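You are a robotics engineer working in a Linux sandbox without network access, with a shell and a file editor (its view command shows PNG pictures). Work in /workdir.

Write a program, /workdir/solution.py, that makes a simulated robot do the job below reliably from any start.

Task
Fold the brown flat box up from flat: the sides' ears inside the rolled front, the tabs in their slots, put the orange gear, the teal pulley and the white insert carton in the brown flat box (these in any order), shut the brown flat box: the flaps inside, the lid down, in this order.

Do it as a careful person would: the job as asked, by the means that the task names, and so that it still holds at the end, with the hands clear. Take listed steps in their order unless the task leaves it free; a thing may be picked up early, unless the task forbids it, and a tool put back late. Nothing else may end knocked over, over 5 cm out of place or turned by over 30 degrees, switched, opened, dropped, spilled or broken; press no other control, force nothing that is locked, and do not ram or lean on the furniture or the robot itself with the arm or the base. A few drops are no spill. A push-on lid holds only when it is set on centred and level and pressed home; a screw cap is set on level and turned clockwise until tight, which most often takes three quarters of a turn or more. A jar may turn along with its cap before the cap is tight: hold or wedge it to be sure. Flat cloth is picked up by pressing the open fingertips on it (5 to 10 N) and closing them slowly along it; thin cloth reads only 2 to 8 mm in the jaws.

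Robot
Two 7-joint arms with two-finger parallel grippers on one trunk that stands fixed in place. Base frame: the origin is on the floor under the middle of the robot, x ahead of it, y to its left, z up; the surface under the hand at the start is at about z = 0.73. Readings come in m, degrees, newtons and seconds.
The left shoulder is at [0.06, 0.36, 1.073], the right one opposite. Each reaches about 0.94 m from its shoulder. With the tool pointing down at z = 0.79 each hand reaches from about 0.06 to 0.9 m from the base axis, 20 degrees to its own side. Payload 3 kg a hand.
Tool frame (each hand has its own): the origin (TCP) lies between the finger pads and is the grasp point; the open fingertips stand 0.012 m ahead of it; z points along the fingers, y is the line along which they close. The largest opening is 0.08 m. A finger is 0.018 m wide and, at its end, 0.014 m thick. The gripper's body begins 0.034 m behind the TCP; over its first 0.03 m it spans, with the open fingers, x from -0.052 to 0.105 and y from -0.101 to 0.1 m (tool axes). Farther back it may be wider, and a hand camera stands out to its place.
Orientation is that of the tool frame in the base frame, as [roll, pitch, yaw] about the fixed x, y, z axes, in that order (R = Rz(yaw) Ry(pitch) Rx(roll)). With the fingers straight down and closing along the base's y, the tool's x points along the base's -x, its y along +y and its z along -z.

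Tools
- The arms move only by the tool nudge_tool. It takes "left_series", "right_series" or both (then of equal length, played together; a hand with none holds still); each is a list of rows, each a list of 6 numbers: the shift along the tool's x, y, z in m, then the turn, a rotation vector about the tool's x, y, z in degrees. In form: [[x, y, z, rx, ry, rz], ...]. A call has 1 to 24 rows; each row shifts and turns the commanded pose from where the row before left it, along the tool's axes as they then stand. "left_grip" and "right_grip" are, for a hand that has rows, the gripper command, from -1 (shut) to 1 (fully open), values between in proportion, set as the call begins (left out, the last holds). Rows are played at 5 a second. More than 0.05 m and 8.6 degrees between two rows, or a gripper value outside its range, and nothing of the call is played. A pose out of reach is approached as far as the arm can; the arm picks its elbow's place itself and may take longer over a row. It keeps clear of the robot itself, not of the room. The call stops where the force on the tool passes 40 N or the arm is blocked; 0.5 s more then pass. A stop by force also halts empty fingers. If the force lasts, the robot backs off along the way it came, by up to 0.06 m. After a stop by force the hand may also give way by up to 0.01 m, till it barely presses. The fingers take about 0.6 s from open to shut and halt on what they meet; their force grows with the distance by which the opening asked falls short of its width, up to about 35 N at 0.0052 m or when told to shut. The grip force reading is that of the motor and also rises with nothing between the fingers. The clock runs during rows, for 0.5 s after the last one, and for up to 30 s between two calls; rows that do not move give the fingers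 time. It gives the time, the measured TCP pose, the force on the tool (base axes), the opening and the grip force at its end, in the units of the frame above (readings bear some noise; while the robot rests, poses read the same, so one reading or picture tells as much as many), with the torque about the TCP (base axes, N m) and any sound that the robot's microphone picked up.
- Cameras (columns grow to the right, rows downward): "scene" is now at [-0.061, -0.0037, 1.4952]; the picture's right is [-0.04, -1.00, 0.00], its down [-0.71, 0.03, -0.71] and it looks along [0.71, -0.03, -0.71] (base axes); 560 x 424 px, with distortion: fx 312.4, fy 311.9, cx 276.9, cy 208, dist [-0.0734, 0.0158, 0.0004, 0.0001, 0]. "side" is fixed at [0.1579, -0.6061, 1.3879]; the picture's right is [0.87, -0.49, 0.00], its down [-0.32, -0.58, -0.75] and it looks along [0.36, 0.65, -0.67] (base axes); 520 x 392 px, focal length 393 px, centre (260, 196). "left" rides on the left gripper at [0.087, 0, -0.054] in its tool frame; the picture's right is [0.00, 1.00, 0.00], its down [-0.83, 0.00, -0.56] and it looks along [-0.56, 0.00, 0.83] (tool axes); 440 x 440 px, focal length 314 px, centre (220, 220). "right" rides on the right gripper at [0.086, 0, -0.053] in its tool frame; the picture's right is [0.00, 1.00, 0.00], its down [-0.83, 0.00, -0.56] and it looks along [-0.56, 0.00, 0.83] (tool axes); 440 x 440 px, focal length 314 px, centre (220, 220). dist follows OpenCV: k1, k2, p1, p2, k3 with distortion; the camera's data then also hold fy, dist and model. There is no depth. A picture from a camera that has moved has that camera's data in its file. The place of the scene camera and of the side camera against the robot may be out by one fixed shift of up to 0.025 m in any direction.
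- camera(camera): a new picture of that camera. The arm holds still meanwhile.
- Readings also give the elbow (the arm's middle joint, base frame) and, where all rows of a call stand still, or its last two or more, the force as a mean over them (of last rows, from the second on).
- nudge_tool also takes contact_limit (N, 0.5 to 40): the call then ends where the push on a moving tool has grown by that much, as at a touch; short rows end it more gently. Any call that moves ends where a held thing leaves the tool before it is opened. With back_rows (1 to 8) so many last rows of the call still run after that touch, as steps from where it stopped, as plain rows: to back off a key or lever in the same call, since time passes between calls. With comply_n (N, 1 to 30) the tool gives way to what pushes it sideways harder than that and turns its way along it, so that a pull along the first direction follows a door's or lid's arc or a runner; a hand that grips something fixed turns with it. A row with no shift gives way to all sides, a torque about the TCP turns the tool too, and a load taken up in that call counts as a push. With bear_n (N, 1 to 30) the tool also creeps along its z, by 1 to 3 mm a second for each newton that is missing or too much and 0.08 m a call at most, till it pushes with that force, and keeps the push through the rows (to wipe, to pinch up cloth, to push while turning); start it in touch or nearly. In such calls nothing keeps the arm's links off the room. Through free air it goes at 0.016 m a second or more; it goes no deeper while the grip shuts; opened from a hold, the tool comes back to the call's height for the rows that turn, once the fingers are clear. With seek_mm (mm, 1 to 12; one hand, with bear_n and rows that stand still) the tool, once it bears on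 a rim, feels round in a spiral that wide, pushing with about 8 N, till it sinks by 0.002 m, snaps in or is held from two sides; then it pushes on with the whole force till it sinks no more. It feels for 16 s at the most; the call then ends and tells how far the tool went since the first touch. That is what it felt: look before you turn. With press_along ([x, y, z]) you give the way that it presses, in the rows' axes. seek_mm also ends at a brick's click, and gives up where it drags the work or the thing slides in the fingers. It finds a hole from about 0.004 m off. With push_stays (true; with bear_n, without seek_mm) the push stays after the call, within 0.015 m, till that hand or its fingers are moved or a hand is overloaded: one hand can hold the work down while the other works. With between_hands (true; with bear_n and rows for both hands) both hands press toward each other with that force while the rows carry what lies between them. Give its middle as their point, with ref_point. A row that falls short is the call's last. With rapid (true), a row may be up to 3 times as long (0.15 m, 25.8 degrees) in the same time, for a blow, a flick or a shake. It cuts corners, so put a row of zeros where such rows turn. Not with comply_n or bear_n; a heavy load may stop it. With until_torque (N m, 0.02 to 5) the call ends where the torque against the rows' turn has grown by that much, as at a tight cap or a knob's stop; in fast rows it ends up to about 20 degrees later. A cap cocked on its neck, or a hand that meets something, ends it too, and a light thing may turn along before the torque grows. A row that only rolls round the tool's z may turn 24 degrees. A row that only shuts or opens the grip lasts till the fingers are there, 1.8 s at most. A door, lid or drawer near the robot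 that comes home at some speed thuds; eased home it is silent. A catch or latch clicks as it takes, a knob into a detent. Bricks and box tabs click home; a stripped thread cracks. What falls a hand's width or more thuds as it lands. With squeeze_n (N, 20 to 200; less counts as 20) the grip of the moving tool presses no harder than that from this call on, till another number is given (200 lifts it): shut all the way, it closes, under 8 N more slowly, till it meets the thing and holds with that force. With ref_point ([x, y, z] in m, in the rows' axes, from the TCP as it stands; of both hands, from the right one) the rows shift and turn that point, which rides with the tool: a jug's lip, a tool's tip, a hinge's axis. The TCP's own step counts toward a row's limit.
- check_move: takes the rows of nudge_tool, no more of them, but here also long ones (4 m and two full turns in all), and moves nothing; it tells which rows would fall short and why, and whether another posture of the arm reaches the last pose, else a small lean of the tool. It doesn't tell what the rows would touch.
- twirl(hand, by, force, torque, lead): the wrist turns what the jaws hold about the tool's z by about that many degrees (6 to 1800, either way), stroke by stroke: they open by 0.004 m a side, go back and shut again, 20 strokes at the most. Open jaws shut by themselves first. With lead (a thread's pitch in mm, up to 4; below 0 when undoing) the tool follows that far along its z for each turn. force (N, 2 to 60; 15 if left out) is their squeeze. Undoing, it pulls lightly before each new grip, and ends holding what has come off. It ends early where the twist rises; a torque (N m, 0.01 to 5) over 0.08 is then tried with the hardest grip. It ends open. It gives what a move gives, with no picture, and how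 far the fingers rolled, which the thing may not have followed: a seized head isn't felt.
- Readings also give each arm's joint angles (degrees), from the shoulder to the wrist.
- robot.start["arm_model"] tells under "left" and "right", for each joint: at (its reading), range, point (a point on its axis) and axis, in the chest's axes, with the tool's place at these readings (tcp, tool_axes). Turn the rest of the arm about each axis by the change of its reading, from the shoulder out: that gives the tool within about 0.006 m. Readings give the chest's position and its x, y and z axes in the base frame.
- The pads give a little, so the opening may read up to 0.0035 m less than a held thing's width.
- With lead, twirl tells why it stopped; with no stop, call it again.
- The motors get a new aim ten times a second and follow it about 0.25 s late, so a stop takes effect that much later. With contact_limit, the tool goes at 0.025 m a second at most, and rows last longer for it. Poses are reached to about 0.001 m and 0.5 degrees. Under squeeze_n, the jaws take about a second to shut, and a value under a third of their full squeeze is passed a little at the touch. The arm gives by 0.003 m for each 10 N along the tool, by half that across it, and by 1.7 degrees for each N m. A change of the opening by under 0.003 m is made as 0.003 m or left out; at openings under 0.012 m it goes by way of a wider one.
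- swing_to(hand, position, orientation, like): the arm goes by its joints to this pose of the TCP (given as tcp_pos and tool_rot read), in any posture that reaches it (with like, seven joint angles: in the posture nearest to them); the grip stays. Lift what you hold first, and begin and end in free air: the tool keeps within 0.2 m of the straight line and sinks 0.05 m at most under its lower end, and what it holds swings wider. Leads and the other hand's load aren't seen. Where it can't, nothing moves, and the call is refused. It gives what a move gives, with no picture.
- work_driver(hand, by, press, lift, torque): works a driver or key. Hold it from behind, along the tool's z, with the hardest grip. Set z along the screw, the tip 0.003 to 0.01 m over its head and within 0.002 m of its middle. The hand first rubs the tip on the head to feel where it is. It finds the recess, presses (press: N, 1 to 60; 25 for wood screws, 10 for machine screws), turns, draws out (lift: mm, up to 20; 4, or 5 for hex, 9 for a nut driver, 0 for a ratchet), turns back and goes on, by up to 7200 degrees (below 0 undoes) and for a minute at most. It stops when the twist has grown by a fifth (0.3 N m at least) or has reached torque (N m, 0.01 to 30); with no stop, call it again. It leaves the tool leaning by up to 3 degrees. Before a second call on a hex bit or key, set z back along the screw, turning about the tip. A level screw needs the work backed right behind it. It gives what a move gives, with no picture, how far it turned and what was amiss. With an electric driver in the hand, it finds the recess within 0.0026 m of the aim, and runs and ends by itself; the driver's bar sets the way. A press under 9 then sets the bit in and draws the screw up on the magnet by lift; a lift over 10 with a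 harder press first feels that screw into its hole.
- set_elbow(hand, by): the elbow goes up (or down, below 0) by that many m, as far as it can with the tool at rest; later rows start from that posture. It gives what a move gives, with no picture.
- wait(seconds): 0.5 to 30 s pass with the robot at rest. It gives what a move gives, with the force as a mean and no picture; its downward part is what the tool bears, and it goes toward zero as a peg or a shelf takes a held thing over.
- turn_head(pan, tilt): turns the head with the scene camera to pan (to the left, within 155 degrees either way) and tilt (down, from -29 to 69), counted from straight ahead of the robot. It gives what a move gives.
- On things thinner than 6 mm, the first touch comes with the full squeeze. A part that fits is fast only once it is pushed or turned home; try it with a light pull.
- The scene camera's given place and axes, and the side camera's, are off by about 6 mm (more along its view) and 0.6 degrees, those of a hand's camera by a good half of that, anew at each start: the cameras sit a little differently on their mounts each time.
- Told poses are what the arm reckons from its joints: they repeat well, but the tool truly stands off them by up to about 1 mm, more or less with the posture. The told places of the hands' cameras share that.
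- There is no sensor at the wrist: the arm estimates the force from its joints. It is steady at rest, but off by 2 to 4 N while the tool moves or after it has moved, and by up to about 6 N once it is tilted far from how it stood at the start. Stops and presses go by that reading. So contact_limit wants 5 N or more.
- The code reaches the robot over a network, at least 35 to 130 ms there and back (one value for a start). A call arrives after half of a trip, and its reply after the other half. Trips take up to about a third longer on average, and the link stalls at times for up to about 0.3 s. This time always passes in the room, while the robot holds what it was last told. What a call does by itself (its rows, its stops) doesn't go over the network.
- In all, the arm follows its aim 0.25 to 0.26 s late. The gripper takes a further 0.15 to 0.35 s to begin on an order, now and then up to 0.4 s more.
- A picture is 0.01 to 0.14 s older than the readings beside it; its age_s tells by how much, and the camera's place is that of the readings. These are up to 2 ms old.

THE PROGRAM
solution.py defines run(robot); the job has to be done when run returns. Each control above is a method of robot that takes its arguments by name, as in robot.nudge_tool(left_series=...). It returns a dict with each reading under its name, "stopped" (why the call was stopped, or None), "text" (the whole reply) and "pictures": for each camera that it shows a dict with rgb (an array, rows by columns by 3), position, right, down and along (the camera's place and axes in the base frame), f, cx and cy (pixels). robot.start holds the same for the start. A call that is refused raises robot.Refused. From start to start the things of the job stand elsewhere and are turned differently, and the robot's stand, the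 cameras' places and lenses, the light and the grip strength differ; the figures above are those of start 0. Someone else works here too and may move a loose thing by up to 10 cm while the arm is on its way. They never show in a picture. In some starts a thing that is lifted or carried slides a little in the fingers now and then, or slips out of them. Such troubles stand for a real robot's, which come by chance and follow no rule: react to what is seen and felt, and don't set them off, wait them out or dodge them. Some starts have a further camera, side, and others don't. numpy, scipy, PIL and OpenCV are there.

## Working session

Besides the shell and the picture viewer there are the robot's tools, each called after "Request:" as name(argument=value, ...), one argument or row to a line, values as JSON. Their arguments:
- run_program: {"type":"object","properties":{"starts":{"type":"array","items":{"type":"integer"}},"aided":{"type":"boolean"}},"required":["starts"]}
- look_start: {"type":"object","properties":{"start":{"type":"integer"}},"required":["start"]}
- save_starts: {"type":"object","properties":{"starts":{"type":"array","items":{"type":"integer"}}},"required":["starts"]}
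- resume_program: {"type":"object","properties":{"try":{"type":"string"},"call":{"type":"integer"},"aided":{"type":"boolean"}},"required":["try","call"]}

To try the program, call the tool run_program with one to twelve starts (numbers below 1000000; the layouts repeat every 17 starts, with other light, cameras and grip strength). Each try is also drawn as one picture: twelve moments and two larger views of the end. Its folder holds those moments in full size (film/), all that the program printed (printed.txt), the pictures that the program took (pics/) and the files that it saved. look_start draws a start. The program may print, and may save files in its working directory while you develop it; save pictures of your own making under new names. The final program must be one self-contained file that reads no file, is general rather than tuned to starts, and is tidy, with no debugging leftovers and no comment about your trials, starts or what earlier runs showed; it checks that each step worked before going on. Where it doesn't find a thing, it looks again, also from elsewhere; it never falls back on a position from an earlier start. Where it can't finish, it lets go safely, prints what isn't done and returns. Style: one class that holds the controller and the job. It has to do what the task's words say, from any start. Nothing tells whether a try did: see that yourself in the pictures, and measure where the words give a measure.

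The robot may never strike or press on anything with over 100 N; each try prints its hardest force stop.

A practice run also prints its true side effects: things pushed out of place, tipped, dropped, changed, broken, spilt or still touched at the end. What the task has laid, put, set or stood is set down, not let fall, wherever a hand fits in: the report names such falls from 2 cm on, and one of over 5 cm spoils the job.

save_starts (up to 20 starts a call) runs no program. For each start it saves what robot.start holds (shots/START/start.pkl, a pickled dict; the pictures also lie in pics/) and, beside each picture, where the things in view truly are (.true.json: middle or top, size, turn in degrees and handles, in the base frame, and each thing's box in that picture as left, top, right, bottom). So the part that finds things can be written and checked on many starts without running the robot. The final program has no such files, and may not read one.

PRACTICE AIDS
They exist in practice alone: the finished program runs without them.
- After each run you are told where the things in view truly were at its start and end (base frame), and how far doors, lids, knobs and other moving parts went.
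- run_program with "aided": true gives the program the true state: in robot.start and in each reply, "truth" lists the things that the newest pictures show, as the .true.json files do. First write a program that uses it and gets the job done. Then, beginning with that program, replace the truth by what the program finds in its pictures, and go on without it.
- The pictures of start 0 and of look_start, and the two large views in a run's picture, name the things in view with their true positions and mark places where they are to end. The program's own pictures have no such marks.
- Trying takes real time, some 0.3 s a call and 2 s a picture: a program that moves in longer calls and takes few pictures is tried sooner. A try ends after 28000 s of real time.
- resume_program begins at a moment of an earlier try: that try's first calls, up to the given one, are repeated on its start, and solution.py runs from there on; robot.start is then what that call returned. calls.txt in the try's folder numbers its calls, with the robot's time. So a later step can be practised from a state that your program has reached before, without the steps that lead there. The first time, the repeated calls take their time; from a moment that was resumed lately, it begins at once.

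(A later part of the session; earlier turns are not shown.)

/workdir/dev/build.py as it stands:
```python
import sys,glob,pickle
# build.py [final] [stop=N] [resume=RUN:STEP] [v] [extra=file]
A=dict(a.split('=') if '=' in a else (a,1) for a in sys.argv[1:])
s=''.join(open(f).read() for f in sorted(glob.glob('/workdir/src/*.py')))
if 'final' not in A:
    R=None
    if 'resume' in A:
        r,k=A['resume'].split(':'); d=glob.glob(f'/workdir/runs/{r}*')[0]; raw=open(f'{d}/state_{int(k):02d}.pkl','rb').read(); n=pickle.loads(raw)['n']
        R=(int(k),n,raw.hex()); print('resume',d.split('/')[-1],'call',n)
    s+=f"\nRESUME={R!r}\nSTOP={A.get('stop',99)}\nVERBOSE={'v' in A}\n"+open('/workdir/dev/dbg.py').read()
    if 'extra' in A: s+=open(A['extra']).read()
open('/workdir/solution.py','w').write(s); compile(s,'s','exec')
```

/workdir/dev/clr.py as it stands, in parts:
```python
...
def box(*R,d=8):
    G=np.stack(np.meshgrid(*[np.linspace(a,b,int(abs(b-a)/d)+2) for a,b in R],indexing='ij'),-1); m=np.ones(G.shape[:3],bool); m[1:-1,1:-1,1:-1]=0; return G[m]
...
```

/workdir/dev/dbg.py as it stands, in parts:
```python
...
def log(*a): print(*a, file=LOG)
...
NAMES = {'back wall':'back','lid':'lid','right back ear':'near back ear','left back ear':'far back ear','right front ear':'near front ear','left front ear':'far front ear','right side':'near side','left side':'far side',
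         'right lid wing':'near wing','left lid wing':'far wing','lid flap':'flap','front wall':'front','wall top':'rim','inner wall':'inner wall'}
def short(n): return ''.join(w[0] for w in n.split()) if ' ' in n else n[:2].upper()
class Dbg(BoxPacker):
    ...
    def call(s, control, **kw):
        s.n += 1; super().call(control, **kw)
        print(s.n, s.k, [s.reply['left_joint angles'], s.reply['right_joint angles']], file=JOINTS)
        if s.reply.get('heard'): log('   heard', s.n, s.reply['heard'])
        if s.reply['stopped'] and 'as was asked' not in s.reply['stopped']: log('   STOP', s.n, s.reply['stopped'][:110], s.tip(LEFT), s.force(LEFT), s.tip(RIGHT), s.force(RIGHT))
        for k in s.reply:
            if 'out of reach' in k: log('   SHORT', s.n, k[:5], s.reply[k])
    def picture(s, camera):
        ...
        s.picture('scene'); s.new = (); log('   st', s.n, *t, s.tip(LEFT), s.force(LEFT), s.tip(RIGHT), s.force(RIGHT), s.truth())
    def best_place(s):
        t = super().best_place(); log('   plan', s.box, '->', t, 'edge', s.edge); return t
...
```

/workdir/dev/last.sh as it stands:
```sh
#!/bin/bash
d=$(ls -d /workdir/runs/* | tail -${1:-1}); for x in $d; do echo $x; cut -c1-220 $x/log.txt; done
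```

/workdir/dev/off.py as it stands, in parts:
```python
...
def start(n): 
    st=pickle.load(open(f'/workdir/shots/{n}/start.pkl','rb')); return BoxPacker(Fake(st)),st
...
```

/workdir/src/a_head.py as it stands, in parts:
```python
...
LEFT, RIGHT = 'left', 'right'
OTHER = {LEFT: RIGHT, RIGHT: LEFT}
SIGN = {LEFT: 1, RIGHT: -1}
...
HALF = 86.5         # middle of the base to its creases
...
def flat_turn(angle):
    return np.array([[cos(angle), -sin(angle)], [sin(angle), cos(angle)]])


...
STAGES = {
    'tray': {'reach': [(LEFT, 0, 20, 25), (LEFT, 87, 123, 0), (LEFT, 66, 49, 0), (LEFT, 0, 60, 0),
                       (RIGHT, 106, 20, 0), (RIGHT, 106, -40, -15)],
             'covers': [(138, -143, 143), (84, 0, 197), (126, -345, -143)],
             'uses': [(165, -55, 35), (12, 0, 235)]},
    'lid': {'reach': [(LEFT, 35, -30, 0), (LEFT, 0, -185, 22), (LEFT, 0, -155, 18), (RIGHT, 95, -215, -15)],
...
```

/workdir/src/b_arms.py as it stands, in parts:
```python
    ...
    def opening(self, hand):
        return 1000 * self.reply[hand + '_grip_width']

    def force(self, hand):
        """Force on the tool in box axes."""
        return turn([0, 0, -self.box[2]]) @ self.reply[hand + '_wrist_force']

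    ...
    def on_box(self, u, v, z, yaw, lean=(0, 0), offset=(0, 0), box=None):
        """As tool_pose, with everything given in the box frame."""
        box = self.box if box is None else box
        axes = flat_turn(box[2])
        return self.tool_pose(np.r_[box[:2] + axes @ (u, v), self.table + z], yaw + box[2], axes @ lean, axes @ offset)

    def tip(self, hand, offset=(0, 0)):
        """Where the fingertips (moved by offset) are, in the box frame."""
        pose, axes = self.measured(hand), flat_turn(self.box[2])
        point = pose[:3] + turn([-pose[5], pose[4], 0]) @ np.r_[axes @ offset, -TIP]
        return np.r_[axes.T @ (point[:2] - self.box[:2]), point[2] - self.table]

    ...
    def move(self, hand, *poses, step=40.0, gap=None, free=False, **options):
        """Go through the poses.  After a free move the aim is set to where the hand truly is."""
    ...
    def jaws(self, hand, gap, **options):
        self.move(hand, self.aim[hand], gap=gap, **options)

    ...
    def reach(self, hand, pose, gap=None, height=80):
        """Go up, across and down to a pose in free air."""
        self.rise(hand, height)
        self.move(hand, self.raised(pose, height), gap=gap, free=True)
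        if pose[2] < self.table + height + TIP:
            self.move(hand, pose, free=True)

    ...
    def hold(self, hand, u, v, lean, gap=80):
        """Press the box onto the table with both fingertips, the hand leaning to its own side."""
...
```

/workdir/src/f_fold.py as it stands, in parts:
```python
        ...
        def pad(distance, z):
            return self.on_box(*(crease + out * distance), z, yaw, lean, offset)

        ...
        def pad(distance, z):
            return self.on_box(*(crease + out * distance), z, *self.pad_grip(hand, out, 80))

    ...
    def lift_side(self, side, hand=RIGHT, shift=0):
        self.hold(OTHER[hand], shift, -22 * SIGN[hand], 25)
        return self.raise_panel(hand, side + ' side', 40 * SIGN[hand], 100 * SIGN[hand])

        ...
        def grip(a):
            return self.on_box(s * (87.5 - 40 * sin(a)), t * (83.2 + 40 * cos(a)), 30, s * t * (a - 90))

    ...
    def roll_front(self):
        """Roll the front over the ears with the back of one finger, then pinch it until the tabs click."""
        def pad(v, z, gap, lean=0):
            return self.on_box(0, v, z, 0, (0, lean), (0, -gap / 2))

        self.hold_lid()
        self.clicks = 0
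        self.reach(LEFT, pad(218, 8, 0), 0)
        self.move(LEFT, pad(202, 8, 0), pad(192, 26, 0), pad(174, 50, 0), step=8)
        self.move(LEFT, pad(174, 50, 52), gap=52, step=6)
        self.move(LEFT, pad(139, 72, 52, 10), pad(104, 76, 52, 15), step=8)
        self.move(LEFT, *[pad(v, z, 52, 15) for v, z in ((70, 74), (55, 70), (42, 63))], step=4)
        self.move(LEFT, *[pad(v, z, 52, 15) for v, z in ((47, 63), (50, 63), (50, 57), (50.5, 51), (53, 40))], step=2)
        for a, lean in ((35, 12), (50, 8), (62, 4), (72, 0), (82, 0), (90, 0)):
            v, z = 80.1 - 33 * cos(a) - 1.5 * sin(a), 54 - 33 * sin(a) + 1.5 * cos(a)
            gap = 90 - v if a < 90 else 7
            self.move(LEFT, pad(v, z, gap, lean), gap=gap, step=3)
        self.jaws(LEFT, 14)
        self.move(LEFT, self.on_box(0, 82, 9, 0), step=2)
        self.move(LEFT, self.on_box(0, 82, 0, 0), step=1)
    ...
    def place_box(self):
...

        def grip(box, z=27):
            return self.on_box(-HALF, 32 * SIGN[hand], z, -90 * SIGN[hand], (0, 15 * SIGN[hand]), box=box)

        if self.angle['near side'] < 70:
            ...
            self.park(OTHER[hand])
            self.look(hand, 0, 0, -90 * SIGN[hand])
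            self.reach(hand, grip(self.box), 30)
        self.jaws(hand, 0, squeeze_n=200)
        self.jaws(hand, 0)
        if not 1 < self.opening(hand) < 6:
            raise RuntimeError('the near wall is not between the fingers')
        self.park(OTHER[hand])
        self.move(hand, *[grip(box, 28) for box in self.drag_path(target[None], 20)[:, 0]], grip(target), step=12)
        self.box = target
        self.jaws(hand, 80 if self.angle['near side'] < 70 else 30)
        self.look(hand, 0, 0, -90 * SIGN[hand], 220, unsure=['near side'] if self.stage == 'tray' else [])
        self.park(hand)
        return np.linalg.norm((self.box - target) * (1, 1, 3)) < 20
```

Request:
run_program(
  starts=[14,3],
  aided=true,
)

```text
start 14: the program ran to its end; ended at 468 s after 251 calls; force stops 1, the hardest at 40 N; side effects: parts box lid is still touched; picture: runs/048_start14/film.png
truly, at the start (base frame, m): brown flat box middle [0.632, -0.194, 0.731], turned -142.0 degrees; orange gear middle [0.524, 0.032, 0.741], turned 58.0 degrees; brown flat box inside top [0.633, -0.196, 0.733], turned -142.0 degrees; teal pulley middle [0.618, 0.049, 0.74], turned 85.0 degrees; white insert carton middle [0.694, 0.065, 0.74], turned -51.0 degrees; brown flat box right side middle [0.543, -0.263, 0.731], turned to 0.0 degrees (shut 90.0, open 0.0); brown flat box right back ear middle [0.612, -0.351, 0.731], turned to 0.0 degrees (shut 90.0, open 0.0); brown flat box right front ear middle [0.474, -0.174, 0.731], turned to -0.0 degrees (shut 90.0, open 0.0); brown flat box back wall middle [0.701, -0.283, 0.731], turned to -0.0 degrees (shut 90.0, open 0.0); brown flat box left front ear middle [0.651, -0.037, 0.731], turned to -0.0 degrees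 (shut 90.0, open 0.0); brown flat box front wall middle [0.563, -0.106, 0.731], turned to -0.0 degrees (shut 90.0, open 0.0); brown flat box right lid wing middle [0.688, -0.433, 0.731], turned to 0.0 degrees (shut 90.0, open 0.0); brown flat box wall top middle [0.545, -0.083, 0.731], turned to -0.0 degrees (shut 90.0, open 0.0); brown flat box inner wall middle [0.527, -0.061, 0.731], turned to -0.0 degrees (shut 90.0, open 0.0); brown flat box lid middle [0.766, -0.367, 0.731], turned to 0.0 degrees (shut 90.0, open 0.0); brown flat box left side middle [0.72, -0.126, 0.731], turned to 0.0 degrees (shut 90.0, open 0.0)
truly, at the end (base frame, m): brown flat box middle [0.57, -0.205, 0.732], turned -180.0 degrees; orange gear middle [0.524, 0.032, 0.741], turned 58.0 degrees; brown flat box inside top [0.57, -0.207, 0.733], turned -180.0 degrees; teal pulley middle [0.62, 0.054, 0.74], turned 84.0 degrees; white insert carton middle [0.694, 0.065, 0.74], turned -51.0 degrees; brown flat box lid middle [0.571, -0.425, 0.731], turned to 0.0 degrees (shut 90.0, open 0.0); brown flat box back wall middle [0.57, -0.318, 0.731], turned to -0.0 degrees (shut 90.0, open 0.0); brown flat box left lid wing middle [0.673, -0.427, 0.732], turned to 0.5 degrees (shut 90.0, open 0.0); brown flat box right lid wing middle [0.469, -0.428, 0.732], turned to 0.1 degrees (shut 90.0, open 0.0); brown flat box left back ear middle [0.632, -0.291, 0.761], turned to 85.0 degrees (shut 90.0, open 0.0); brown flat box right back ear middle [0.509, -0.291, 0.76], turned to 85.9 degrees (shut 90.0, open 0.0); brown flat box lid flap middle [0.571, -0.527, 0.731], turned to 0.0 degrees (shut 90.0, open 0.0); brown flat box right front ear middle [0.509, -0.12, 0.76], turned to 86.0 degrees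 (shut 90.0, open 0.0); brown flat box left front ear middle [0.631, -0.119, 0.761], turned to 85.4 degrees (shut 90.0, open 0.0); brown flat box inner wall middle [0.569, -0.05, 0.758], turned to 3.3 degrees (shut 90.0, open 0.0); brown flat box front wall middle [0.57, -0.093, 0.732], turned to 0.0 degrees (shut 90.0, open 0.0)
truly, parts that move: brown flat box right side turns from 90 (shut) to 0 (open) degrees: 0 at the start, 0 to 140.2 on the way, 83 at the end; brown flat box right back ear turns from 90 (shut) to 0 (open) degrees: 0 at the start, -8.6 to 146 on the way, 85.9 at the end; brown flat box right front ear turns from 90 (shut) to 0 (open) degrees: -0 at the start, -8.3 to 146.6 on the way, 86 at the end; brown flat box back wall turns from 90 (shut) to 0 (open) degrees: -0 at the start, -1 to 6.8 on the way, -0 at the end; brown flat box left front ear turns from 90 (shut) to 0 (open) degrees: -0 at the start, -6.7 to 147.2 on the way, 85.4 at the end; brown flat box front wall turns from 90 (shut) to 0 (open) degrees: -0 at the start, -0.5 to 12.4 on the way, 0 at the end; brown flat box right lid wing turns from 90 (shut) to 0 (open) degrees: 0 at the start, 0 to 0.1 on the way, 0.1 at the end; brown flat box wall top turns from 90 (shut) to 0 (open) degrees: -0 at the start, -0.1 to 112.4 on the way, 54.5 at the end
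Trouble: stopped in row 2 (left hand): the force on the tool passed its limit at 40 N (the readings are from after the stop); the commanded pose is now the measured one
Trouble: the box is not seen as expected
Trouble: the box is not seen as expected

start 3: the program ran to its end; ended at 448 s after 235 calls; force stops 0; side effects: parts box lid is still touched; picture: runs/048_start3/film.png
truly, at the start (base frame, m): brown flat box middle [0.608, -0.079, 0.731], turned 143.0 degrees; orange gear middle [0.515, 0.188, 0.741], turned -88.0 degrees; brown flat box inside top [0.607, -0.08, 0.733], turned 143.0 degrees; teal pulley middle [0.63, 0.188, 0.74], turned 60.0 degrees; white insert carton middle [0.724, 0.17, 0.74], turned -111.0 degrees; brown flat box back wall middle [0.541, -0.169, 0.731], turned to -0.0 degrees (shut 90.0, open 0.0); brown flat box lid middle [0.476, -0.254, 0.731], turned to -0.0 degrees (shut 90.0, open 0.0); brown flat box right back ear middle [0.452, -0.101, 0.731], turned to 0.0 degrees (shut 90.0, open 0.0); brown flat box right lid wing middle [0.393, -0.196, 0.731], turned to 0.0 degrees (shut 90.0, open 0.0); brown flat box left back ear middle [0.63, -0.236, 0.731], turned to 0.0 degrees (shut 90.0, open 0.0); brown flat box left lid wing middle [0.556, -0.318, 0.731], turned to 0.0 degrees (shut 90.0, open 0.0); brown flat box right side middle [0.519, -0.012, 0.731], turned to 0.0 degrees (shut 90.0, open 0.0); brown flat box left side middle [0.698, -0.146, 0.731], turned to -0.0 degrees (shut 90.0, open 0.0); brown flat box lid flap middle [0.415, -0.336, 0.731], turned to 0.0 degrees (shut 90.0, open 0.0); brown flat box front wall middle [0.676, 0.011, 0.731], turned to -0.0 degrees (shut 90.0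, open 0.0); brown flat box right front ear middle [0.586, 0.078, 0.731], turned to -0.0 degrees (shut 90.0, open 0.0)
truly, at the end (base frame, m): brown flat box middle [0.623, -0.102, 0.732], turned 177.0 degrees; orange gear middle [0.515, 0.188, 0.741], turned -88.0 degrees; brown flat box inside top [0.623, -0.104, 0.733], turned 177.0 degrees; teal pulley middle [0.63, 0.188, 0.74], turned 60.0 degrees; white insert carton middle [0.724, 0.17, 0.74], turned -111.0 degrees; brown flat box lid middle [0.611, -0.321, 0.731], turned to 0.0 degrees (shut 90.0, open 0.0); brown flat box back wall middle [0.617, -0.214, 0.731], turned to -0.0 degrees (shut 90.0, open 0.0); brown flat box right lid wing middle [0.509, -0.319, 0.732], turned to 0.1 degrees (shut 90.0, open 0.0); brown flat box left lid wing middle [0.712, -0.33, 0.732], turned to 0.3 degrees (shut 90.0, open 0.0); brown flat box right back ear middle [0.557, -0.184, 0.76], turned to 85.4 degrees (shut 90.0, open 0.0); brown flat box left back ear middle [0.68, -0.19, 0.761], turned to 85.9 degrees (shut 90.0, open 0.0); brown flat box lid flap middle [0.605, -0.423, 0.731], turned to 0.0 degrees (shut 90.0, open 0.0); brown flat box right front ear middle [0.567, -0.014, 0.76], turned to 86.7 degrees (shut 90.0, open 0.0); brown flat box left front ear middle [0.688, -0.02, 0.761], turned to 85.5 degrees (shut 90.0, open 0.0); brown flat box front wall middle [0.629, 0.01, 0.732], turned to -0.0 degrees (shut 90.0, open 0.0); brown flat box wall top middle [0.63, 0.039, 0.732], turned to 5.7 degrees (shut 90.0, open 0.0)
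truly, parts that move: brown flat box back wall turns from 90 (shut) to 0 (open) degrees: -0 at the start, -0.8 to 0.2 on the way, -0 at the end; brown flat box lid turns from 90 (shut) to 0 (open) degrees: -0 at the start, -0 to 0.6 on the way, 0 at the end; brown flat box right back ear turns from 90 (shut) to 0 (open) degrees: 0 at the start, -7.6 to 144.8 on the way, 85.4 at the end; brown flat box right lid wing turns from 90 (shut) to 0 (open) degrees: 0 at the start, 0 to 0.1 on the way, 0.1 at the end; brown flat box left back ear turns from 90 (shut) to 0 (open) degrees: 0 at the start, -6.5 to 145.6 on the way, 85.9 at the end; brown flat box left lid wing turns from 90 (shut) to 0 (open) degrees: 0 at the start, 0 to 0.3 on the way, 0.3 at the end; brown flat box right side turns from 90 (shut) to 0 (open) degrees: 0 at the start, 0 to 139.7 on the way, 82.8 at the end; brown flat box left side turns from 90 (shut) to 0 (open) degrees: -0 at the start, -0 to 138.9 on the way, 82.2 at the end
Trouble: the box is not seen as expected
Trouble: the box is not seen as expected
Trouble: the box is not seen as expected
```

```bash
cd /workdir; dev/last.sh 2; python3 dev/clr.py 048 40
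```

```text
/workdir/runs/048_start14
0 the cameras calibrated call 0 t 0
   cal [ 94.5  97.4 100.   97.2  97.7  99.6  96.7] table 730.1 err [-0.1  0.2 -0.1] 
1 the three things found call 22 t 42
   spot 24 oran [523.  32.   0.] 0.21 [-1.  0.] (58.0, 0, 0.73)
   spot 24 teal [612.  47.   0.] 0.13 [-6. -2.] (85.0, 0, 0.73)
   spot 24 whit [687.  71.  42.] 0.13 [-7.  6.] (-51.0, 0, 0.73)
2 the blank brought within reach call 24 t 49
   plan [ 631.9 -193.8   37.9] -> [ 570. -200.    0.] edge 400
   look 33 r 0.99 [ 631.5 -195.3   37.9] err [-0.5 -0.3 -0.1] 
   look 48 r 0.99 [ 632.5 -194.1   38.6] err [-1.5  0.9 -0.4] ns 30/28
   look 63 r 0.99 [ 586.3 -201.2   -1.3] err [ 0.3  0.8 -0.3] ns 50/51
3 the near side raised call 64 t 120
4 the far side raised call 64 t 120
   look 73 r 1.00 [ 586.1 -201.2   -1.4] err [-0.9  0.8 -0.4] 
   look 89 r 0.99 [ 585.8 -201.5   -1.7] err [-1.2  1.5  0.3] fs 28/30
5 the far side folded up call 89 t 161
   look 99 r 0.97 [ 586.1 -199.7   -1.6] err [-0.9  1.3  0.4] 
   look 107 r 1.00 [ 584.7 -200.4   -2.1] err [-0.3  0.6 -0.1] fs 83/82
6 the near side folded up call 107 t 192
   look 115 r 1.00 [ 585.1 -200.3   -1.9] err [-0.9  0.7  0.1] ns 83/83
7 the far back ear folded in call 115 t 212
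8 the near back ear folded in call 124 t 235
9 the far front ear folded in call 133 t 260
   look 142 l 1.00 [ 585.1 -200.9   -2.4] err [ 0.1  0.1 -0.4] 
10 the near front ear folded in call 151 t 295
11 the front raised call 160 t 320
   look 162 l 1.00 [ 586.1 -200.6   -2.4] err [ 1.1  0.4 -0.4] 
   look 178 l 1.00 [ 585.6 -199.8   -2.6] err [-0.4  1.2 -0.6] iw 24/4 RI -0/18
12 the front rolled over and its tabs in their slots call 178 t 352
   STOP 180 stopped in row 2 (left hand): the force on the tool passed its limit at 40 N (the readings are from after the  [  0.9 218.4  19.3] [-0.3 -0.4  2.5] [   1.9 -184.7    5. ] [1.6 2.1 0.6]
   TROUBLE 180 stopped in row 2 (left hand): the force on the tool passed its limit at 40 N (th
   plan [ 586.5 -200.6   -2.3] -> [ 570. -205.    0.] edge 400
   look 192 l 0.98 [ 586.4 -201.4   -2.4] err [ 0.4 -0.4 -0.4] RI -1/16 iw 23/2
   look 202 l 1.00 [ 571.5 -204.7    0.2] err [0.5 1.3 0.2] ns 83/83 RI -1/16 iw 23/2
   look 211 l 0.99 [ 571.5 -204.7    0.2] err [0.5 1.3 0.2] RI -2/16
   look 235 l 0.17 [ 576.7 -129.1    0.2] err [ 5.7 75.9  0.2] ffe 90/85 nfe 90/86 iw 96/3 fs 90/82
   TROUBLE 235 the box is not seen as expected
   plan [ 570.6 -205.9    0.4] -> None edge 400
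   look 250 l 0.18 [ 565.  -125.9    0.3] err [-5.  79.1  0.3] ffe 90/85 nfe 90/86 iw 96/3 FR 90/0
   TROUBLE 250 the box is not seen as expected
GIVE UP
END 251 t 468 err [-5.  79.1  0.3] LI 0/0 BA 0/-0 fw 0/0 nw 0/0 fbe 86/85 nbe 86/86 FL 0/0 nfe 90/86 ffe 90/85 iw 96/3 FR 90/0
/workdir/runs/048_start3
0 the cameras calibrated call 0 t 0
   cal [97.6 97.3 95.  96.4 90.2 99.6 99.4] table 730.0 err [ 0.8 -0.4 -0.7] 
1 the three things found call 21 t 40
   spot 23 oran [515. 188.   0.] 0.22 [0. 0.] (-88.0, 0, 0.73)
   spot 23 teal [624. 184.   0.] 0.14 [-6. -4.] (60.0, 0, 0.73)
   spot 23 whit [719. 157. 160.] 0.11 [ -5. -13.] (-111.0, 0, 0.73)
   spot 25 whit [725. 167.  68.] 0.33 [ 1. -3.] (-111.0, 0, 0.73)
2 the blank brought within reach call 25 t 48
   plan [608.8 -79.4 -37.7] -> [ 615. -100.    0.] edge 444
   look 33 l 1.00 [608.8 -80.  -37.7] err [ 0.8 -1.  -0.7] 
   look 49 l 0.99 [609.6 -81.6 -38.7] err [ 0.6 -0.6 -0.7] ns 29/29
   look 64 l 1.00 [ 628.6 -103.4   -2.5] err [ 1.6 -1.4 -0.5] ns 51/51
3 the near side raised call 65 t 120
4 the far side raised call 65 t 120
   look 74 r 1.00 [ 628.7 -100.    -2.7] err [ 0.7  3.  -0.7] 
   look 90 r 0.99 [626.9 -99.6  -3. ] err [-0.1  2.4 -1. ] fs 27/30
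5 the far side folded up call 90 t 163
   look 100 r 0.97 [626.2 -98.8  -3.1] err [-0.8  2.2 -1.1] 
   look 108 r 0.99 [624.2 -99.4  -3.7] err [-0.8  1.6 -0.7] fs 82/82
6 the near side folded up call 108 t 196
   look 116 r 1.00 [625.1 -99.5  -3.4] err [-0.9  1.5 -0.4] ns 83/82
7 the far back ear folded in call 116 t 216
8 the near back ear folded in call 125 t 240
9 the far front ear folded in call 134 t 266
   look 143 l 0.97 [ 624.6 -103.1   -4. ] err [-0.4 -2.1 -1. ] 
10 the near front ear folded in call 152 t 301
11 the front raised call 161 t 326
   look 163 l 1.00 [ 624.1 -102.7   -3.7] err [ 0.1 -1.7 -0.7] 
   look 178 l 1.00 [ 623.6 -101.9   -3.9] err [-1.4  0.1 -0.9] iw 25/16 RI -0/9
12 the front rolled over and its tabs in their slots call 178 t 358
   look 202 l 0.19 [625.  -23.8  -4.1] err [-0.  77.2 -1.1] ffe 90/86 ns 90/83 fs 90/82
   TROUBLE 202 the box is not seen as expected
   plan [ 622.1 -101.6   -3.6] -> None edge 444
   look 218 l 0.08 [621.4 -21.4   8.1] err [-1.6 79.6 11.1] ffe 90/86 FR 90/-0 RI 84/6
   TROUBLE 218 the box is not seen as expected
   plan [ 621.3 -102.5   -3.7] -> None edge 444
   look 234 l 0.08 [620.6 -22.7   8.4] err [-2.4 79.3 11.4] ffe 90/86 FR 90/-0 RI 84/6
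   TROUBLE 234 the box is not seen as expected
GIVE UP
END 235 t 447 err [-2.4 79.3 11.4] LI 0/0 BA 0/-0 nw 0/0 fw 0/0 nbe 86/85 fbe 86/86 FL 0/0 nfe 90/87 ffe 90/86 FR 90/-0 RI 84/6
048_start14 2:21 hand-hand@38 4:18 l6-l5@84
048_start3 2:4 l6-l5@53 4:15 l6-l5@78 5:23 l5-l5@103 6:20 l5-l5@111 9:23 l5-l5@149
```

```bash
cd /workdir && cat dev/roll1.py; grep -n "def front" -A25 dev/s1.py; for r in 027 029 031; do cut -c1-200 runs/${r}_start11/log.txt 2>/dev/null | tail -22; echo; done
```

```text
class Job(Dev):
    def main(b, h=L):
        def p(pad, z, gap, lean=0): return b.P((0, pad, z), ori(0, 0, lean), (0, -gap / 2))     # pad: the inner finger's pad
        def st(*t): log(*t, b.at(h, (0, -g / 2)), b.F(h), '%.1f %.0f' % (b.last[h + '_grip_width'] * 1000, b.last[h + '_grip_force']), b.ang()[:90], [k + str(b.last[k]) for k in b.last if 'sound' in k or 'hear' in k])
        g = 52
        b.over(h, (0, 204 + 14 + g / 2, 8), ori(0), gap=g)
        b.go(h, p(202, 8, g), p(192, 26, g), p(174, 50, g), p(139, 72, g, 10), p(104, 76, g, 15), step=0.008); st('a')
        for v, z in ((70, 74), (55, 70), (42, 63), (47, 63), (50, 63), (50, 57), (50.5, 51), (51.5, 45), (53, 40)):
            b.go(h, p(v, z, g, 15), step=0.004); st('roll', v, z)
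        for phi, lean in ((35, 12), (50, 8), (62, 4), (72, 0), (82, 0), (90, 0)):
            pad, z = 80.1 - 33 * cos(phi) - 1.5 * sin(phi), 54 - 33 * sin(phi) + 1.5 * cos(phi)
            g = 90 - pad if phi < 90 else 7
            b.go(h, p(pad, z, g, lean), gap=g, step=0.003); st(' pinch', phi)
        log(b.last['text'][:600])
        log('end', b.ang('scene', 'left', 'right', 'side'))
 grip [ 86.9 123.1  29.6] [ 1.  -0.2 -1.5] 0.0029 18.9 #99 fbe=86 FS=90 nbe=86 | box [0. 0. 2.] -353 tilt 0
 ear [64.9 49.8 30.1] [-7.6  6.   2.4] #100 fbe=86 ffe=146 FS=88 nbe=86 | box [0. 0. 1.] -353 tilt 0
ear done #105 fbe=86 ffe=86 FS=82 nbe=86 | box [0. 0. 2.] -353 tilt 0
 grip [-86.5 122.6  30.8] [ 0.7 -1.2  0.3] 0.0029 18.9 #110 fbe=86 nbe=86 NS=89 | box [0. 0. 2.] -353 tilt 0
 ear [-65.   52.5  30.6] [ 1.7 11.7  2.2] #111 fbe=86 ffe=86 nbe=86 nfe=145 NS=89 | box [0. 0. 2.] -353 tilt 0
ear done #116 fbe=86 ffe=86 nbe=86 nfe=86 NS=83 | box [0. 0. 2.] -353 tilt 0
 lift 32 0.4 -0.9 [-0.8 15.9  2.4] [  0.1 187.   26.2] [-1.7 15.7  1.2] [-3.9 -5.5 26. ] #125 IW=15 fbe=86 ffe=86 nbe=86 nfe=86 WT=15 | box [0. 0. 2.] -353 tilt 0
 released #126 IW=2 fbe=86 ffe=86 nbe=86 nfe=86 WT=2 | box [0. 0. 2.] -353 tilt 0
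 lift 60 0.4 -0.3 [-3.1 14.6  2.4] [  0.7 165.9  43.9] [0.  6.6 2.3] [-4.  -4.9 26.6] #129 IW=41 fbe=86 ffe=86 nbe=86 nfe=86 WT=24 | box [0. 0. 2.] -353 tilt 0
 released #130 IW=17 fbe=86 ffe=86 nbe=86 nfe=86 WT=9 | box [0. 0. 2.] -353 tilt 0
 roll 188 8 [ -0.7 230.9   7.7] [-0.9  5.2  0.4] #135 IW=18 fbe=86 nbe=86 nfe=86 WT=9 | box [0. 0. 2.] -353 tilt 0
 roll 178 26 [ -0.6 220.5  25.8] [-0.6  3.7 -1.6] #136 FW=4 IW=27 fbe=86 nbe=86 nfe=86 WT=15 | box [0. 0. 2.] -353 tilt 0
 roll 160 50 [ -0.9 203.1  49.8] [-0.1  4.8 -2. ] #137 BW=1 FW=11 IW=35 fbe=86 nbe=86 nfe=86 WT=21 | box [0. 0. 3.] -353 tilt 1
 roll 125 72 [ -1.  167.7  71.3] [-0.4  4.5 -1.3] #138 FW=37 IW=39 fbe=86 ffe=86 nbe=86 nfe=86 WT=26 | box [0. 0. 2.] -353 tilt 0
 roll 90 75 [ -1.4 132.2  76.4] [-1.6  3.6  2.2] #139 FW=59 IW=44 fbe=86 ffe=86 nbe=86 nfe=86 WT=32 | box [0. 0. 1.] -353 tilt 0
 roll 55 73 [-1.4 96.6 73.4] [0.2 1.9 1.5] #140 FW=90 IW=38 fbe=86 ffe=91 nbe=86 nfe=91 WT=27 | box [0. 0. 1.] -353 tilt 0
 roll 37 66 [-1.3 79.7 66.2] [1.4 4.8 1.1] #141 FW=92 IW=43 fbe=86 ffe=105 nbe=86 nfe=106 WT=35 | box [0. 0. 2.] -353 tilt 0
 roll 35 56 [-1.1 77.  57.8] [0.5 3.  5.6] #142 FW=92 IW=45 fbe=86 ffe=105 nbe=86 nfe=106 WT=44 | box [0. 0. 1.] -353 tilt 0
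 roll 35 42 [-1.2 77.2 53.7] [-9.3  9.9 26.7] #143 FW=92 IW=60 fbe=86 ffe=103 nbe=86 nfe=107 WT=36 | box [0. 0. 1.] -353 tilt 0
 pinch 25 [ 0.6 68.  51.2] [-6.  12.3 25.8] 0.0404 0.0 #144 FW=92 IW=67 ffe=102 FS=83 nfe=106 NS=84 WT=33 | box [0. 0. 1.] -353 tilt 0 []
STOP 145 stopped in row 3 (left hand): the force on the tool passed its limit at 42 N (the readings are from after the stop); the commanded pose is now the mea
ABORT #149 FW=91 IW=82 ffe=99 FS=83 nfe=102 NS=85 WT=25 | box [ 1.  -0.1  1. ] -354 tilt 0

 pinch 62 [ 0.1 61.5 30.3] [ 0.6 -3.8  8.5] 28.6 13 #17 FW=89 IW=105 ffe=89 FS=85 nfe=89 NS=85 WT=37 | box [0. 0. 2.] -353 tilt 0 []
 pinch 72 [-0.2 66.9 27.5] [ 2.8 -0.7  9.2] 23.4 15 #18 FW=89 IW=112 ffe=90 FS=86 nfe=90 NS=86 WT=40 | box [0. 0. 1.] -353 tilt 0 []
 pinch 82 [-0.2 71.5 25.3] [ 2.5 -2.6  8.1] 19.0 15 #19 FW=90 IW=115 fbe=86 ffe=90 nfe=90 NS=86 WT=45 | box [0. 0. 1.] -353 tilt 0 []
 pinch 90 [-0.4 79.  22.8] [1.  2.6 6.3] 12.4 13 #20 FW=90 IW=122 fbe=86 ffe=90 nfe=90 NS=87 WT=50 | box [0. 0. 1.] -353 tilt 0 []
time: 278.9
left_tcp_pos: [0.5945, 0.0128, 0.7652]
left_tool_rot: [179.8, 0.2, -173.4]
left_wrist_force: [0.7, 2.7, 6.3]
left_ft_torque: [0.06, 0.21, -0.1]
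left_grip_width: 0.0124
left_grip_force: 12.9
left_joint angles: [45.6, 43.4, -12.7, 104.7, 15.3, 33.6, 30.0]
left_elbow: [0.2657, 0.176, 1.2471]
right_tcp_pos: [0.628, -0.2557, 0.7466]
right_tool_rot: [-179.9, 14.2, -83.2]
right_wrist_force: [-3.1, -5.7, 26.2]
right_ft_torque: [-0.08, 0.36, -0.08]
right_grip_width: 0.08
right_grip_force: 0.1
right_joint angles: [-10.2, 40.1, 18.0, 118.1, 6.5, 24.0, -99.0]
right_elbow: [0.324, -0.3821, 1.26
end #24 FW=90 IW=123 fbe=86 ffe=90 nbe=86 nfe=90 NS=87 WT=52 | box [0. 0. 1.] -353 tilt 0

14 [ 0.  81.8 22.7] [ 1.8 -1.3 -0.6] 12.6 7 #2 FW=90 IW=123 fbe=86 nbe=86 nfe=90 NS=88 WT=49 | box [0. 0. 2.] -353 tilt 0 []
down 16 [-1.  82.  14.6] [ 1.8 -0.4  2.6] 15.5 1 #3 FW=90 IW=120 fbe=86 nbe=86 nfe=90 NS=88 WT=51 | box [0. 0. 2.] -353 tilt 0 []
down 12 [-1.  81.5 11.3] [ 2.  -1.   3.4] 15.5 1 #4 FW=90 IW=120 fbe=86 nbe=86 nfe=90 NS=88 WT=51 | box [0. 0. 2.] -353 tilt 0 []
down 9 [-0.7 81.3 11.2] [-1.   1.3 10.2] 15.4 1 #5 FW=90 IW=120 fbe=86 FS=88 nfe=90 NS=88 WT=51 | box [0. 0. 2.] -353 tilt 0 []
down 6 [-0.4 83.9 10.7] [-4.9  7.4 16.6] 9.2 17 #6 BW=-2 FW=90 IW=121 fbe=86 LID=1 nbe=86 nfe=90 NS=88 WT=58 | box [0. 0. 2.] -353 tilt 0 []
down 3 [-0.1 82.   9.6] [-6.8  5.7 20.3] 14.5 0 #7 FW=90 IW=106 fbe=86 nbe=86 nfe=90 NS=88 WT=69 | box [0. 0. 1.] -353 tilt 0 []
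down 0 [ 0.  81.9  9.5] [-9.7  7.6 26.3] 14.4 0 #8 FW=90 IW=105 fbe=86 nbe=86 nfe=90 NS=88 WT=69 | box [0. 0. 1.] -353 tilt 0 []
20 [-0.  81.7  9.5] [-9.4  8.3 27.3] 12.6 17 #9 FW=90 IW=106 fbe=86 nbe=86 nfe=90 NS=88 WT=69 | box [0. 0. 1.] -353 tilt 0 []
35 [ 0.2 83.9  9.4] [-9.9 10.8 28.6] 9.2 37 #10 FW=90 IW=108 fbe=86 nbe=86 nfe=90 NS=88 WT=72 | box [0. 0. 2.] -353 tilt 0 []
open [ 0.2 82.4  8.2] [-8.1  7.3 25.5] 16.2 0 #11 FW=91 IW=97 fbe=86 nbe=86 nfe=90 NS=89 WT=82 | box [0. 0. 1.] -353 tilt 0 ['heardclick, click']
up [-0.9 82.1 11.5] [ 0.3  1.6 -0.3] 16.2 0 #12 FW=90 IW=97 fbe=86 nbe=86 nfe=90 NS=89 WT=82 | box [0. 0. 2.] -353 tilt 0 []
open [-1.2 82.2 11.9] [ 0.4  1.1 -0.6] 30.2 0 #13 FW=90 IW=97 fbe=86 nbe=86 nfe=90 NS=89 WT=82 | box [0. 0. 2.] -353 tilt 0 []
end #17 FW=90 IW=97 fbe=86 nbe=86 nfe=90 NS=89 WT=82 | box [0. 0. 2.] -353 tilt 0
```

```bash
cd /workdir && cat > dev/ed.py <<'EOF'
def sub(f,a,b,n=1):
    f=f if f.startswith('/') else '/workdir/'+f
    s=open(f).read(); assert s.count(a)>=1,(f,a); open(f,'w').write(s.replace(a,b) if n==0 else s.replace(a,b,n))
def between(f,a,b,new):
    f=f if f.startswith('/') else '/workdir/'+f
    s=open(f).read(); i=s.index(a); j=s.index(b,i+1) if b else len(s); open(f,'w').write(s[:i]+new+s[j:])
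EOF
python3 - <<'EOF'
exec(open('/workdir/dev/ed.py').read())
f='src/f_fold.py'
between(f,'''        self.reach(LEFT, pad(218, 8, 0), 0)''','''        self.move(LEFT, *[pad(v, z, 52, 15) for v, z in ((70, 74)''','''        self.reach(LEFT, pad(210, 8, 0), 0)
        self.move(LEFT, pad(202, 8, 0), pad(192, 26, 0), pad(174, 50, 0), pad(139, 72, 0, 10), pad(127, 72, 0, 15), step=6)
        self.jaws(LEFT, 52)
''')
sub(f,'''self.hold(OTHER[hand], shift, -22 * SIGN[hand], 25)''','''self.hold(OTHER[hand], shift, -22 * SIGN[hand], 30)''')
sub(f,'''        def grip(box, z=27):
            return self.on_box(-HALF, 32 * SIGN[hand], z, -90 * SIGN[hand], (0, 15 * SIGN[hand]), box=box)
''','''        def grip(box, z=0):
            z += 20 if self.stage == 'tray' else 28
            return self.on_box(-HALF, 32 * SIGN[hand], z, -90 * SIGN[hand], (0, 15 * SIGN[hand]), box=box)
''')
sub(f,'grip(box, 28) for','grip(box, 1) for')
sub('src/a_head.py','(12, 0, 235)','(12, 0, 226)')
sub('src/a_head.py','(LEFT, 0, 20, 25)','(LEFT, 0, 22, 30)')
f='dev/dbg.py'
sub(f,'''        for k in s.reply:
''','''        if s.k in WATCH and control != 'turn_head' and min(s.aim[LEFT][2], s.aim[RIGHT][2]) < 900: s.trace()
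        for k in s.reply:
''')
sub(f,'''    def best_place(s):''','''    last = {}
    def trace(s):
        s.n += 1; T = {t['name'].replace('brown flat box ', ''): t for t in s.robot.camera(camera='scene').get('truth', [])}
        A = {NAMES[n]: t['now'] for n, t in T.items() if n in NAMES}; t = T.get('brown flat box')
        ch = ' '.join('%s=%.0f' % (short(n), a) for n, a in A.items() if abs(a - s.last.get(n, 0)) > 1.5)
        s.last = {**s.last, **{n: a for n, a in A.items() if abs(a - s.last.get(n, 0)) > 1.5}}
        b = t and '%s t%s' % (np.round(np.r_[flat_turn(s.box[2]).T @ (1000 * np.array(t['centre'][:2]) - s.box[:2]), t['yaw'] % 360 - 180 - s.box[2]]).astype(int), t['tilt'])
        H = [h for h in OTHER if s.aim[h][2] < 950 and (not s.held or s.held[0] != h)]
        log('    .', s.n - 1, *['%s %s %s g%.0f' % (h[0], s.tip(h).round().astype(int), s.force(h).round().astype(int), s.opening(h)) for h in H], b, ch)
    def best_place(s):''')
sub('dev/build.py',"VERBOSE={'v' in A}","VERBOSE={'v' in A}\\nWATCH=[{A.get('watch','')}]")
EOF
python3 dev/build.py resume=048_start3:12 watch=12,21,22
```

```text
resume 048_start3 call 178
```

Request:
resume_program(
  try="048_start3",
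  call=178,
  aided=true,
)

```text
start 3: the program ran to its end; ended at 448 s after 102 calls; force stops 0; side effects: parts box lid is still touched; picture: runs/049_start3/film.png
truly, at the start (base frame, m): brown flat box middle [0.608, -0.079, 0.731], turned 143.0 degrees; orange gear middle [0.515, 0.188, 0.741], turned -88.0 degrees; brown flat box inside top [0.607, -0.08, 0.733], turned 143.0 degrees; teal pulley middle [0.63, 0.188, 0.74], turned 60.0 degrees; white insert carton middle [0.724, 0.17, 0.74], turned -111.0 degrees; brown flat box back wall middle [0.541, -0.169, 0.731], turned to -0.0 degrees (shut 90.0, open 0.0); brown flat box lid middle [0.476, -0.254, 0.731], turned to -0.0 degrees (shut 90.0, open 0.0); brown flat box right back ear middle [0.452, -0.101, 0.731], turned to 0.0 degrees (shut 90.0, open 0.0); brown flat box right lid wing middle [0.393, -0.196, 0.731], turned to 0.0 degrees (shut 90.0, open 0.0); brown flat box left back ear middle [0.63, -0.236, 0.731], turned to 0.0 degrees (shut 90.0, open 0.0); brown flat box left lid wing middle [0.556, -0.318, 0.731], turned to 0.0 degrees (shut 90.0, open 0.0); brown flat box right side middle [0.519, -0.012, 0.731], turned to 0.0 degrees (shut 90.0, open 0.0); brown flat box left side middle [0.698, -0.146, 0.731], turned to -0.0 degrees (shut 90.0, open 0.0); brown flat box lid flap middle [0.415, -0.336, 0.731], turned to 0.0 degrees (shut 90.0, open 0.0); brown flat box front wall middle [0.676, 0.011, 0.731], turned to -0.0 degrees (shut 90.0, open 0.0); brown flat box right front ear middle [0.586, 0.078, 0.731], turned to -0.0 degrees (shut 90.0, open 0.0)
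truly, at the end (base frame, m): brown flat box middle [0.623, -0.102, 0.732], turned 177.0 degrees; orange gear middle [0.515, 0.188, 0.741], turned -88.0 degrees; brown flat box inside top [0.623, -0.104, 0.733], turned 177.0 degrees; teal pulley middle [0.63, 0.188, 0.74], turned 60.0 degrees; white insert carton middle [0.724, 0.17, 0.74], turned -111.0 degrees; brown flat box lid middle [0.611, -0.321, 0.731], turned to 0.0 degrees (shut 90.0, open 0.0); brown flat box back wall middle [0.617, -0.214, 0.731], turned to -0.0 degrees (shut 90.0, open 0.0); brown flat box right lid wing middle [0.509, -0.319, 0.732], turned to 0.1 degrees (shut 90.0, open 0.0); brown flat box left lid wing middle [0.712, -0.33, 0.732], turned to 0.3 degrees (shut 90.0, open 0.0); brown flat box right back ear middle [0.557, -0.184, 0.76], turned to 85.4 degrees (shut 90.0, open 0.0); brown flat box left back ear middle [0.68, -0.191, 0.761], turned to 85.9 degrees (shut 90.0, open 0.0); brown flat box lid flap middle [0.605, -0.423, 0.731], turned to 0.0 degrees (shut 90.0, open 0.0); brown flat box right front ear middle [0.567, -0.014, 0.76], turned to 86.7 degrees (shut 90.0, open 0.0); brown flat box left front ear middle [0.688, -0.02, 0.761], turned to 85.5 degrees (shut 90.0, open 0.0); brown flat box front wall middle [0.629, 0.01, 0.732], turned to -0.0 degrees (shut 90.0, open 0.0); brown flat box wall top middle [0.631, 0.039, 0.732], turned to 5.7 degrees (shut 90.0, open 0.0)
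truly, parts that move: brown flat box back wall turns from 90 (shut) to 0 (open) degrees: -0 at the start, -0.8 to 0.2 on the way, -0 at the end; brown flat box lid turns from 90 (shut) to 0 (open) degrees: -0 at the start, -0 to 0.6 on the way, 0 at the end; brown flat box right back ear turns from 90 (shut) to 0 (open) degrees: 0 at the start, -7.6 to 144.8 on the way, 85.4 at the end; brown flat box right lid wing turns from 90 (shut) to 0 (open) degrees: 0 at the start, 0 to 0.1 on the way, 0.1 at the end; brown flat box left back ear turns from 90 (shut) to 0 (open) degrees: 0 at the start, -6.5 to 145.6 on the way, 85.9 at the end; brown flat box left lid wing turns from 90 (shut) to 0 (open) degrees: 0 at the start, 0 to 0.3 on the way, 0.3 at the end; brown flat box right side turns from 90 (shut) to 0 (open) degrees: 0 at the start, 0 to 139.7 on the way, 82.8 at the end; brown flat box left side turns from 90 (shut) to 0 (open) degrees: -0 at the start, -0 to 138.9 on the way, 82.2 at the end
Trouble: the box is not seen as expected
Trouble: the box is not seen as expected
Trouble: the box is not seen as expected
```

```bash
cd /workdir; dev/last.sh 1; python3 dev/clr.py 049 40
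```

```text
/workdir/runs/049_start3
12 the front rolled over and its tabs in their slots call 178 t 358
    . 179 l [  0 210  80] [ 0 -1  0] g60 [1 0 1] t0 iw=16 RI=9 nbe=85 fbe=86 ffe=86
    . 181 l [  0 209   8] [1 0 2] g30 [1 0 1] t0 iw=6 RI=2 FR=-2
    . 183 l [  0 127  71] [1 1 1] g0 [1 0 1] t0 RI=6 iw=11 nfe=87
    . 185 l [  0 127  72] [0 0 1] g52 [1 0 1] t0 
    . 187 l [ 0 67 57] [0 0 1] g52 [1 0 1] t0 
    . 189 l [ 0 78 33] [-1 -2  3] g52 [1 0 1] t0 
    . 191 l [ 0 71 32] [-2  0  0] g38 [1 0 1] t0 ns=83 fs=82
    . 193 l [ 0 74 28] [ 0 -1  1] g32 [1 0 1] t0 
    . 195 l [ 0 76 25] [ 0 -1  1] g27 [1 0 1] t0 
    . 197 l [ 0 79 23] [ 0 -1  1] g22 [1 0 1] t0 
    . 199 l [ 0 82 22] [-1 -1  2] g16 [1 0 1] t0 
    . 201 l [ 1 82 21] [-1  0  2] g9 [1 0 1] t0 
    . 203 l [ 0 82 21] [-1  0  2] g14 [1 0 1] t0 
    . 205 l [ 0 82  9] [-1 -1  1] g14 [1 0 1] t0 
    . 207 l [ 1 82  3] [-3  1  8] g14 [1 0 1] t0 FR=-0
    . 209 l [ 1 82  3] [-3  1  9] g0 [1 0 1] t0 
    . 211 l [ 1 82  3] [-2  1  9] g0 [1 0 1] t0 
    . 213 l [ 1 82  4] [-1 -1  1] g16 [1 0 1] t0 
    . 215 l [ 0 82 14] [ 0  0 -1] g16 [1 0 1] t0 
    . 217 l [ 0 82 14] [ 0 -1 -1] g30 [1 0 1] t0 
    . 219 l [ 0 81 80] [ 1 -1  0] g30 [1 0 1] t0 
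    . 221 l [  0  72 200] [ 0  0 -1] g30 [1 0 1] t0 
   look 223 l 0.18 [636.9 -26.7  -4.1] err [11.9 75.3 -1.1] ffe 90/86 ns 90/83 fs 90/82
   TROUBLE 223 the box is not seen as expected
    . 224 l [ -8  -4 200] [0 0 0] g40 [ -7 -75   1] t0 
    . 226 [ -7 -75   1] t0 
    . 228 [ -7 -75   1] t0 
    . 230 r [  -8 -279   80] [ 0 -2  1] g80 [ -9 -75   1] t0 
    . 232 r [ -22 -360  130] [-1 -1 -2] g80 [ -9 -75   1] t0 
    . 234 r [ -22 -361  130] [-1 -1 -2] g80 [ -9 -75   1] t0 
   plan [ 622.2 -101.6   -3.6] -> None edge 444
    . 238 r [  -1 -186   81] [0 0 0] g80 [1 1 1] t0 
    . 240 r [   1 -184   10] [-1  0  0] g80 [1 1 1] t0 
    . 242 r [   0 -184    5] [-4  0  7] g80 [2 1 1] t0 
    . 244 r [   0 -184    5] [-6 -1 20] g80 [2 1 1] t0 
    . 246 r [   0 -184    5] [-2  0 24] g80 [2 1 1] t0 
    . 248 l [  0  75 159] [-1  0  0] g40 [2 1 1] t0 
   look 250 l 0.08 [622.3 -24.5   8.5] err [-1.7 76.5 11.5] ffe 90/86 FR 90/-0 RI 84/6
   TROUBLE 250 the box is not seen as expected
    . 251 l [  4  -3 159] [0 0 0] g50 [-10 -76 -11] t0 
    . 253 [-10 -76 -11] t0 
    . 255 [-10 -76 -11] t0 
    . 257 r [ -58 -278   80] [1 0 1] g80 [-11 -77 -11] t0 
    . 259 r [ -89 -354  131] [-1 -1  0] g80 [-11 -77 -11] t0 
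    . 261 r [ -89 -355  131] [-1 -1  0] g80 [-11 -77 -11] t0 
   plan [ 621.7 -102.7   -3.7] -> None edge 444
    . 265 r [  -1 -187   80] [0 0 0] g80 [1 1 1] t0 
    . 267 r [   0 -183   10] [-2  0  0] g80 [1 1 1] t0 
    . 269 r [   0 -184    5] [-4  1  7] g80 [1 1 1] t0 
    . 271 r [   0 -184    5] [-6  1 20] g80 [1 1 1] t0 
    . 273 r [   0 -184    5] [-6  0 26] g80 [1 1 1] t0 
    . 275 r [   0 -184    5] [ 0  1 24] g80 [1 1 1] t0 
    . 277 l [  0  75 156] [ 0 -2  1] g50 [1 1 1] t0 
   look 279 l 0.08 [621.5 -23.5   8.5] err [-1.5 78.5 11.5] ffe 90/86 FR 90/-0 RI 84/6
   TROUBLE 279 the box is not seen as expected
GIVE UP
END 280 t 447 err [-1.5 78.5 11.5] LI 0/0 BA 0/-0 nw 0/0 fw 0/0 nbe 86/85 fbe 86/86 FL 0/0 nfe 90/87 ffe 90/86 FR 90/-0 RI 84/6
049_start3 
```

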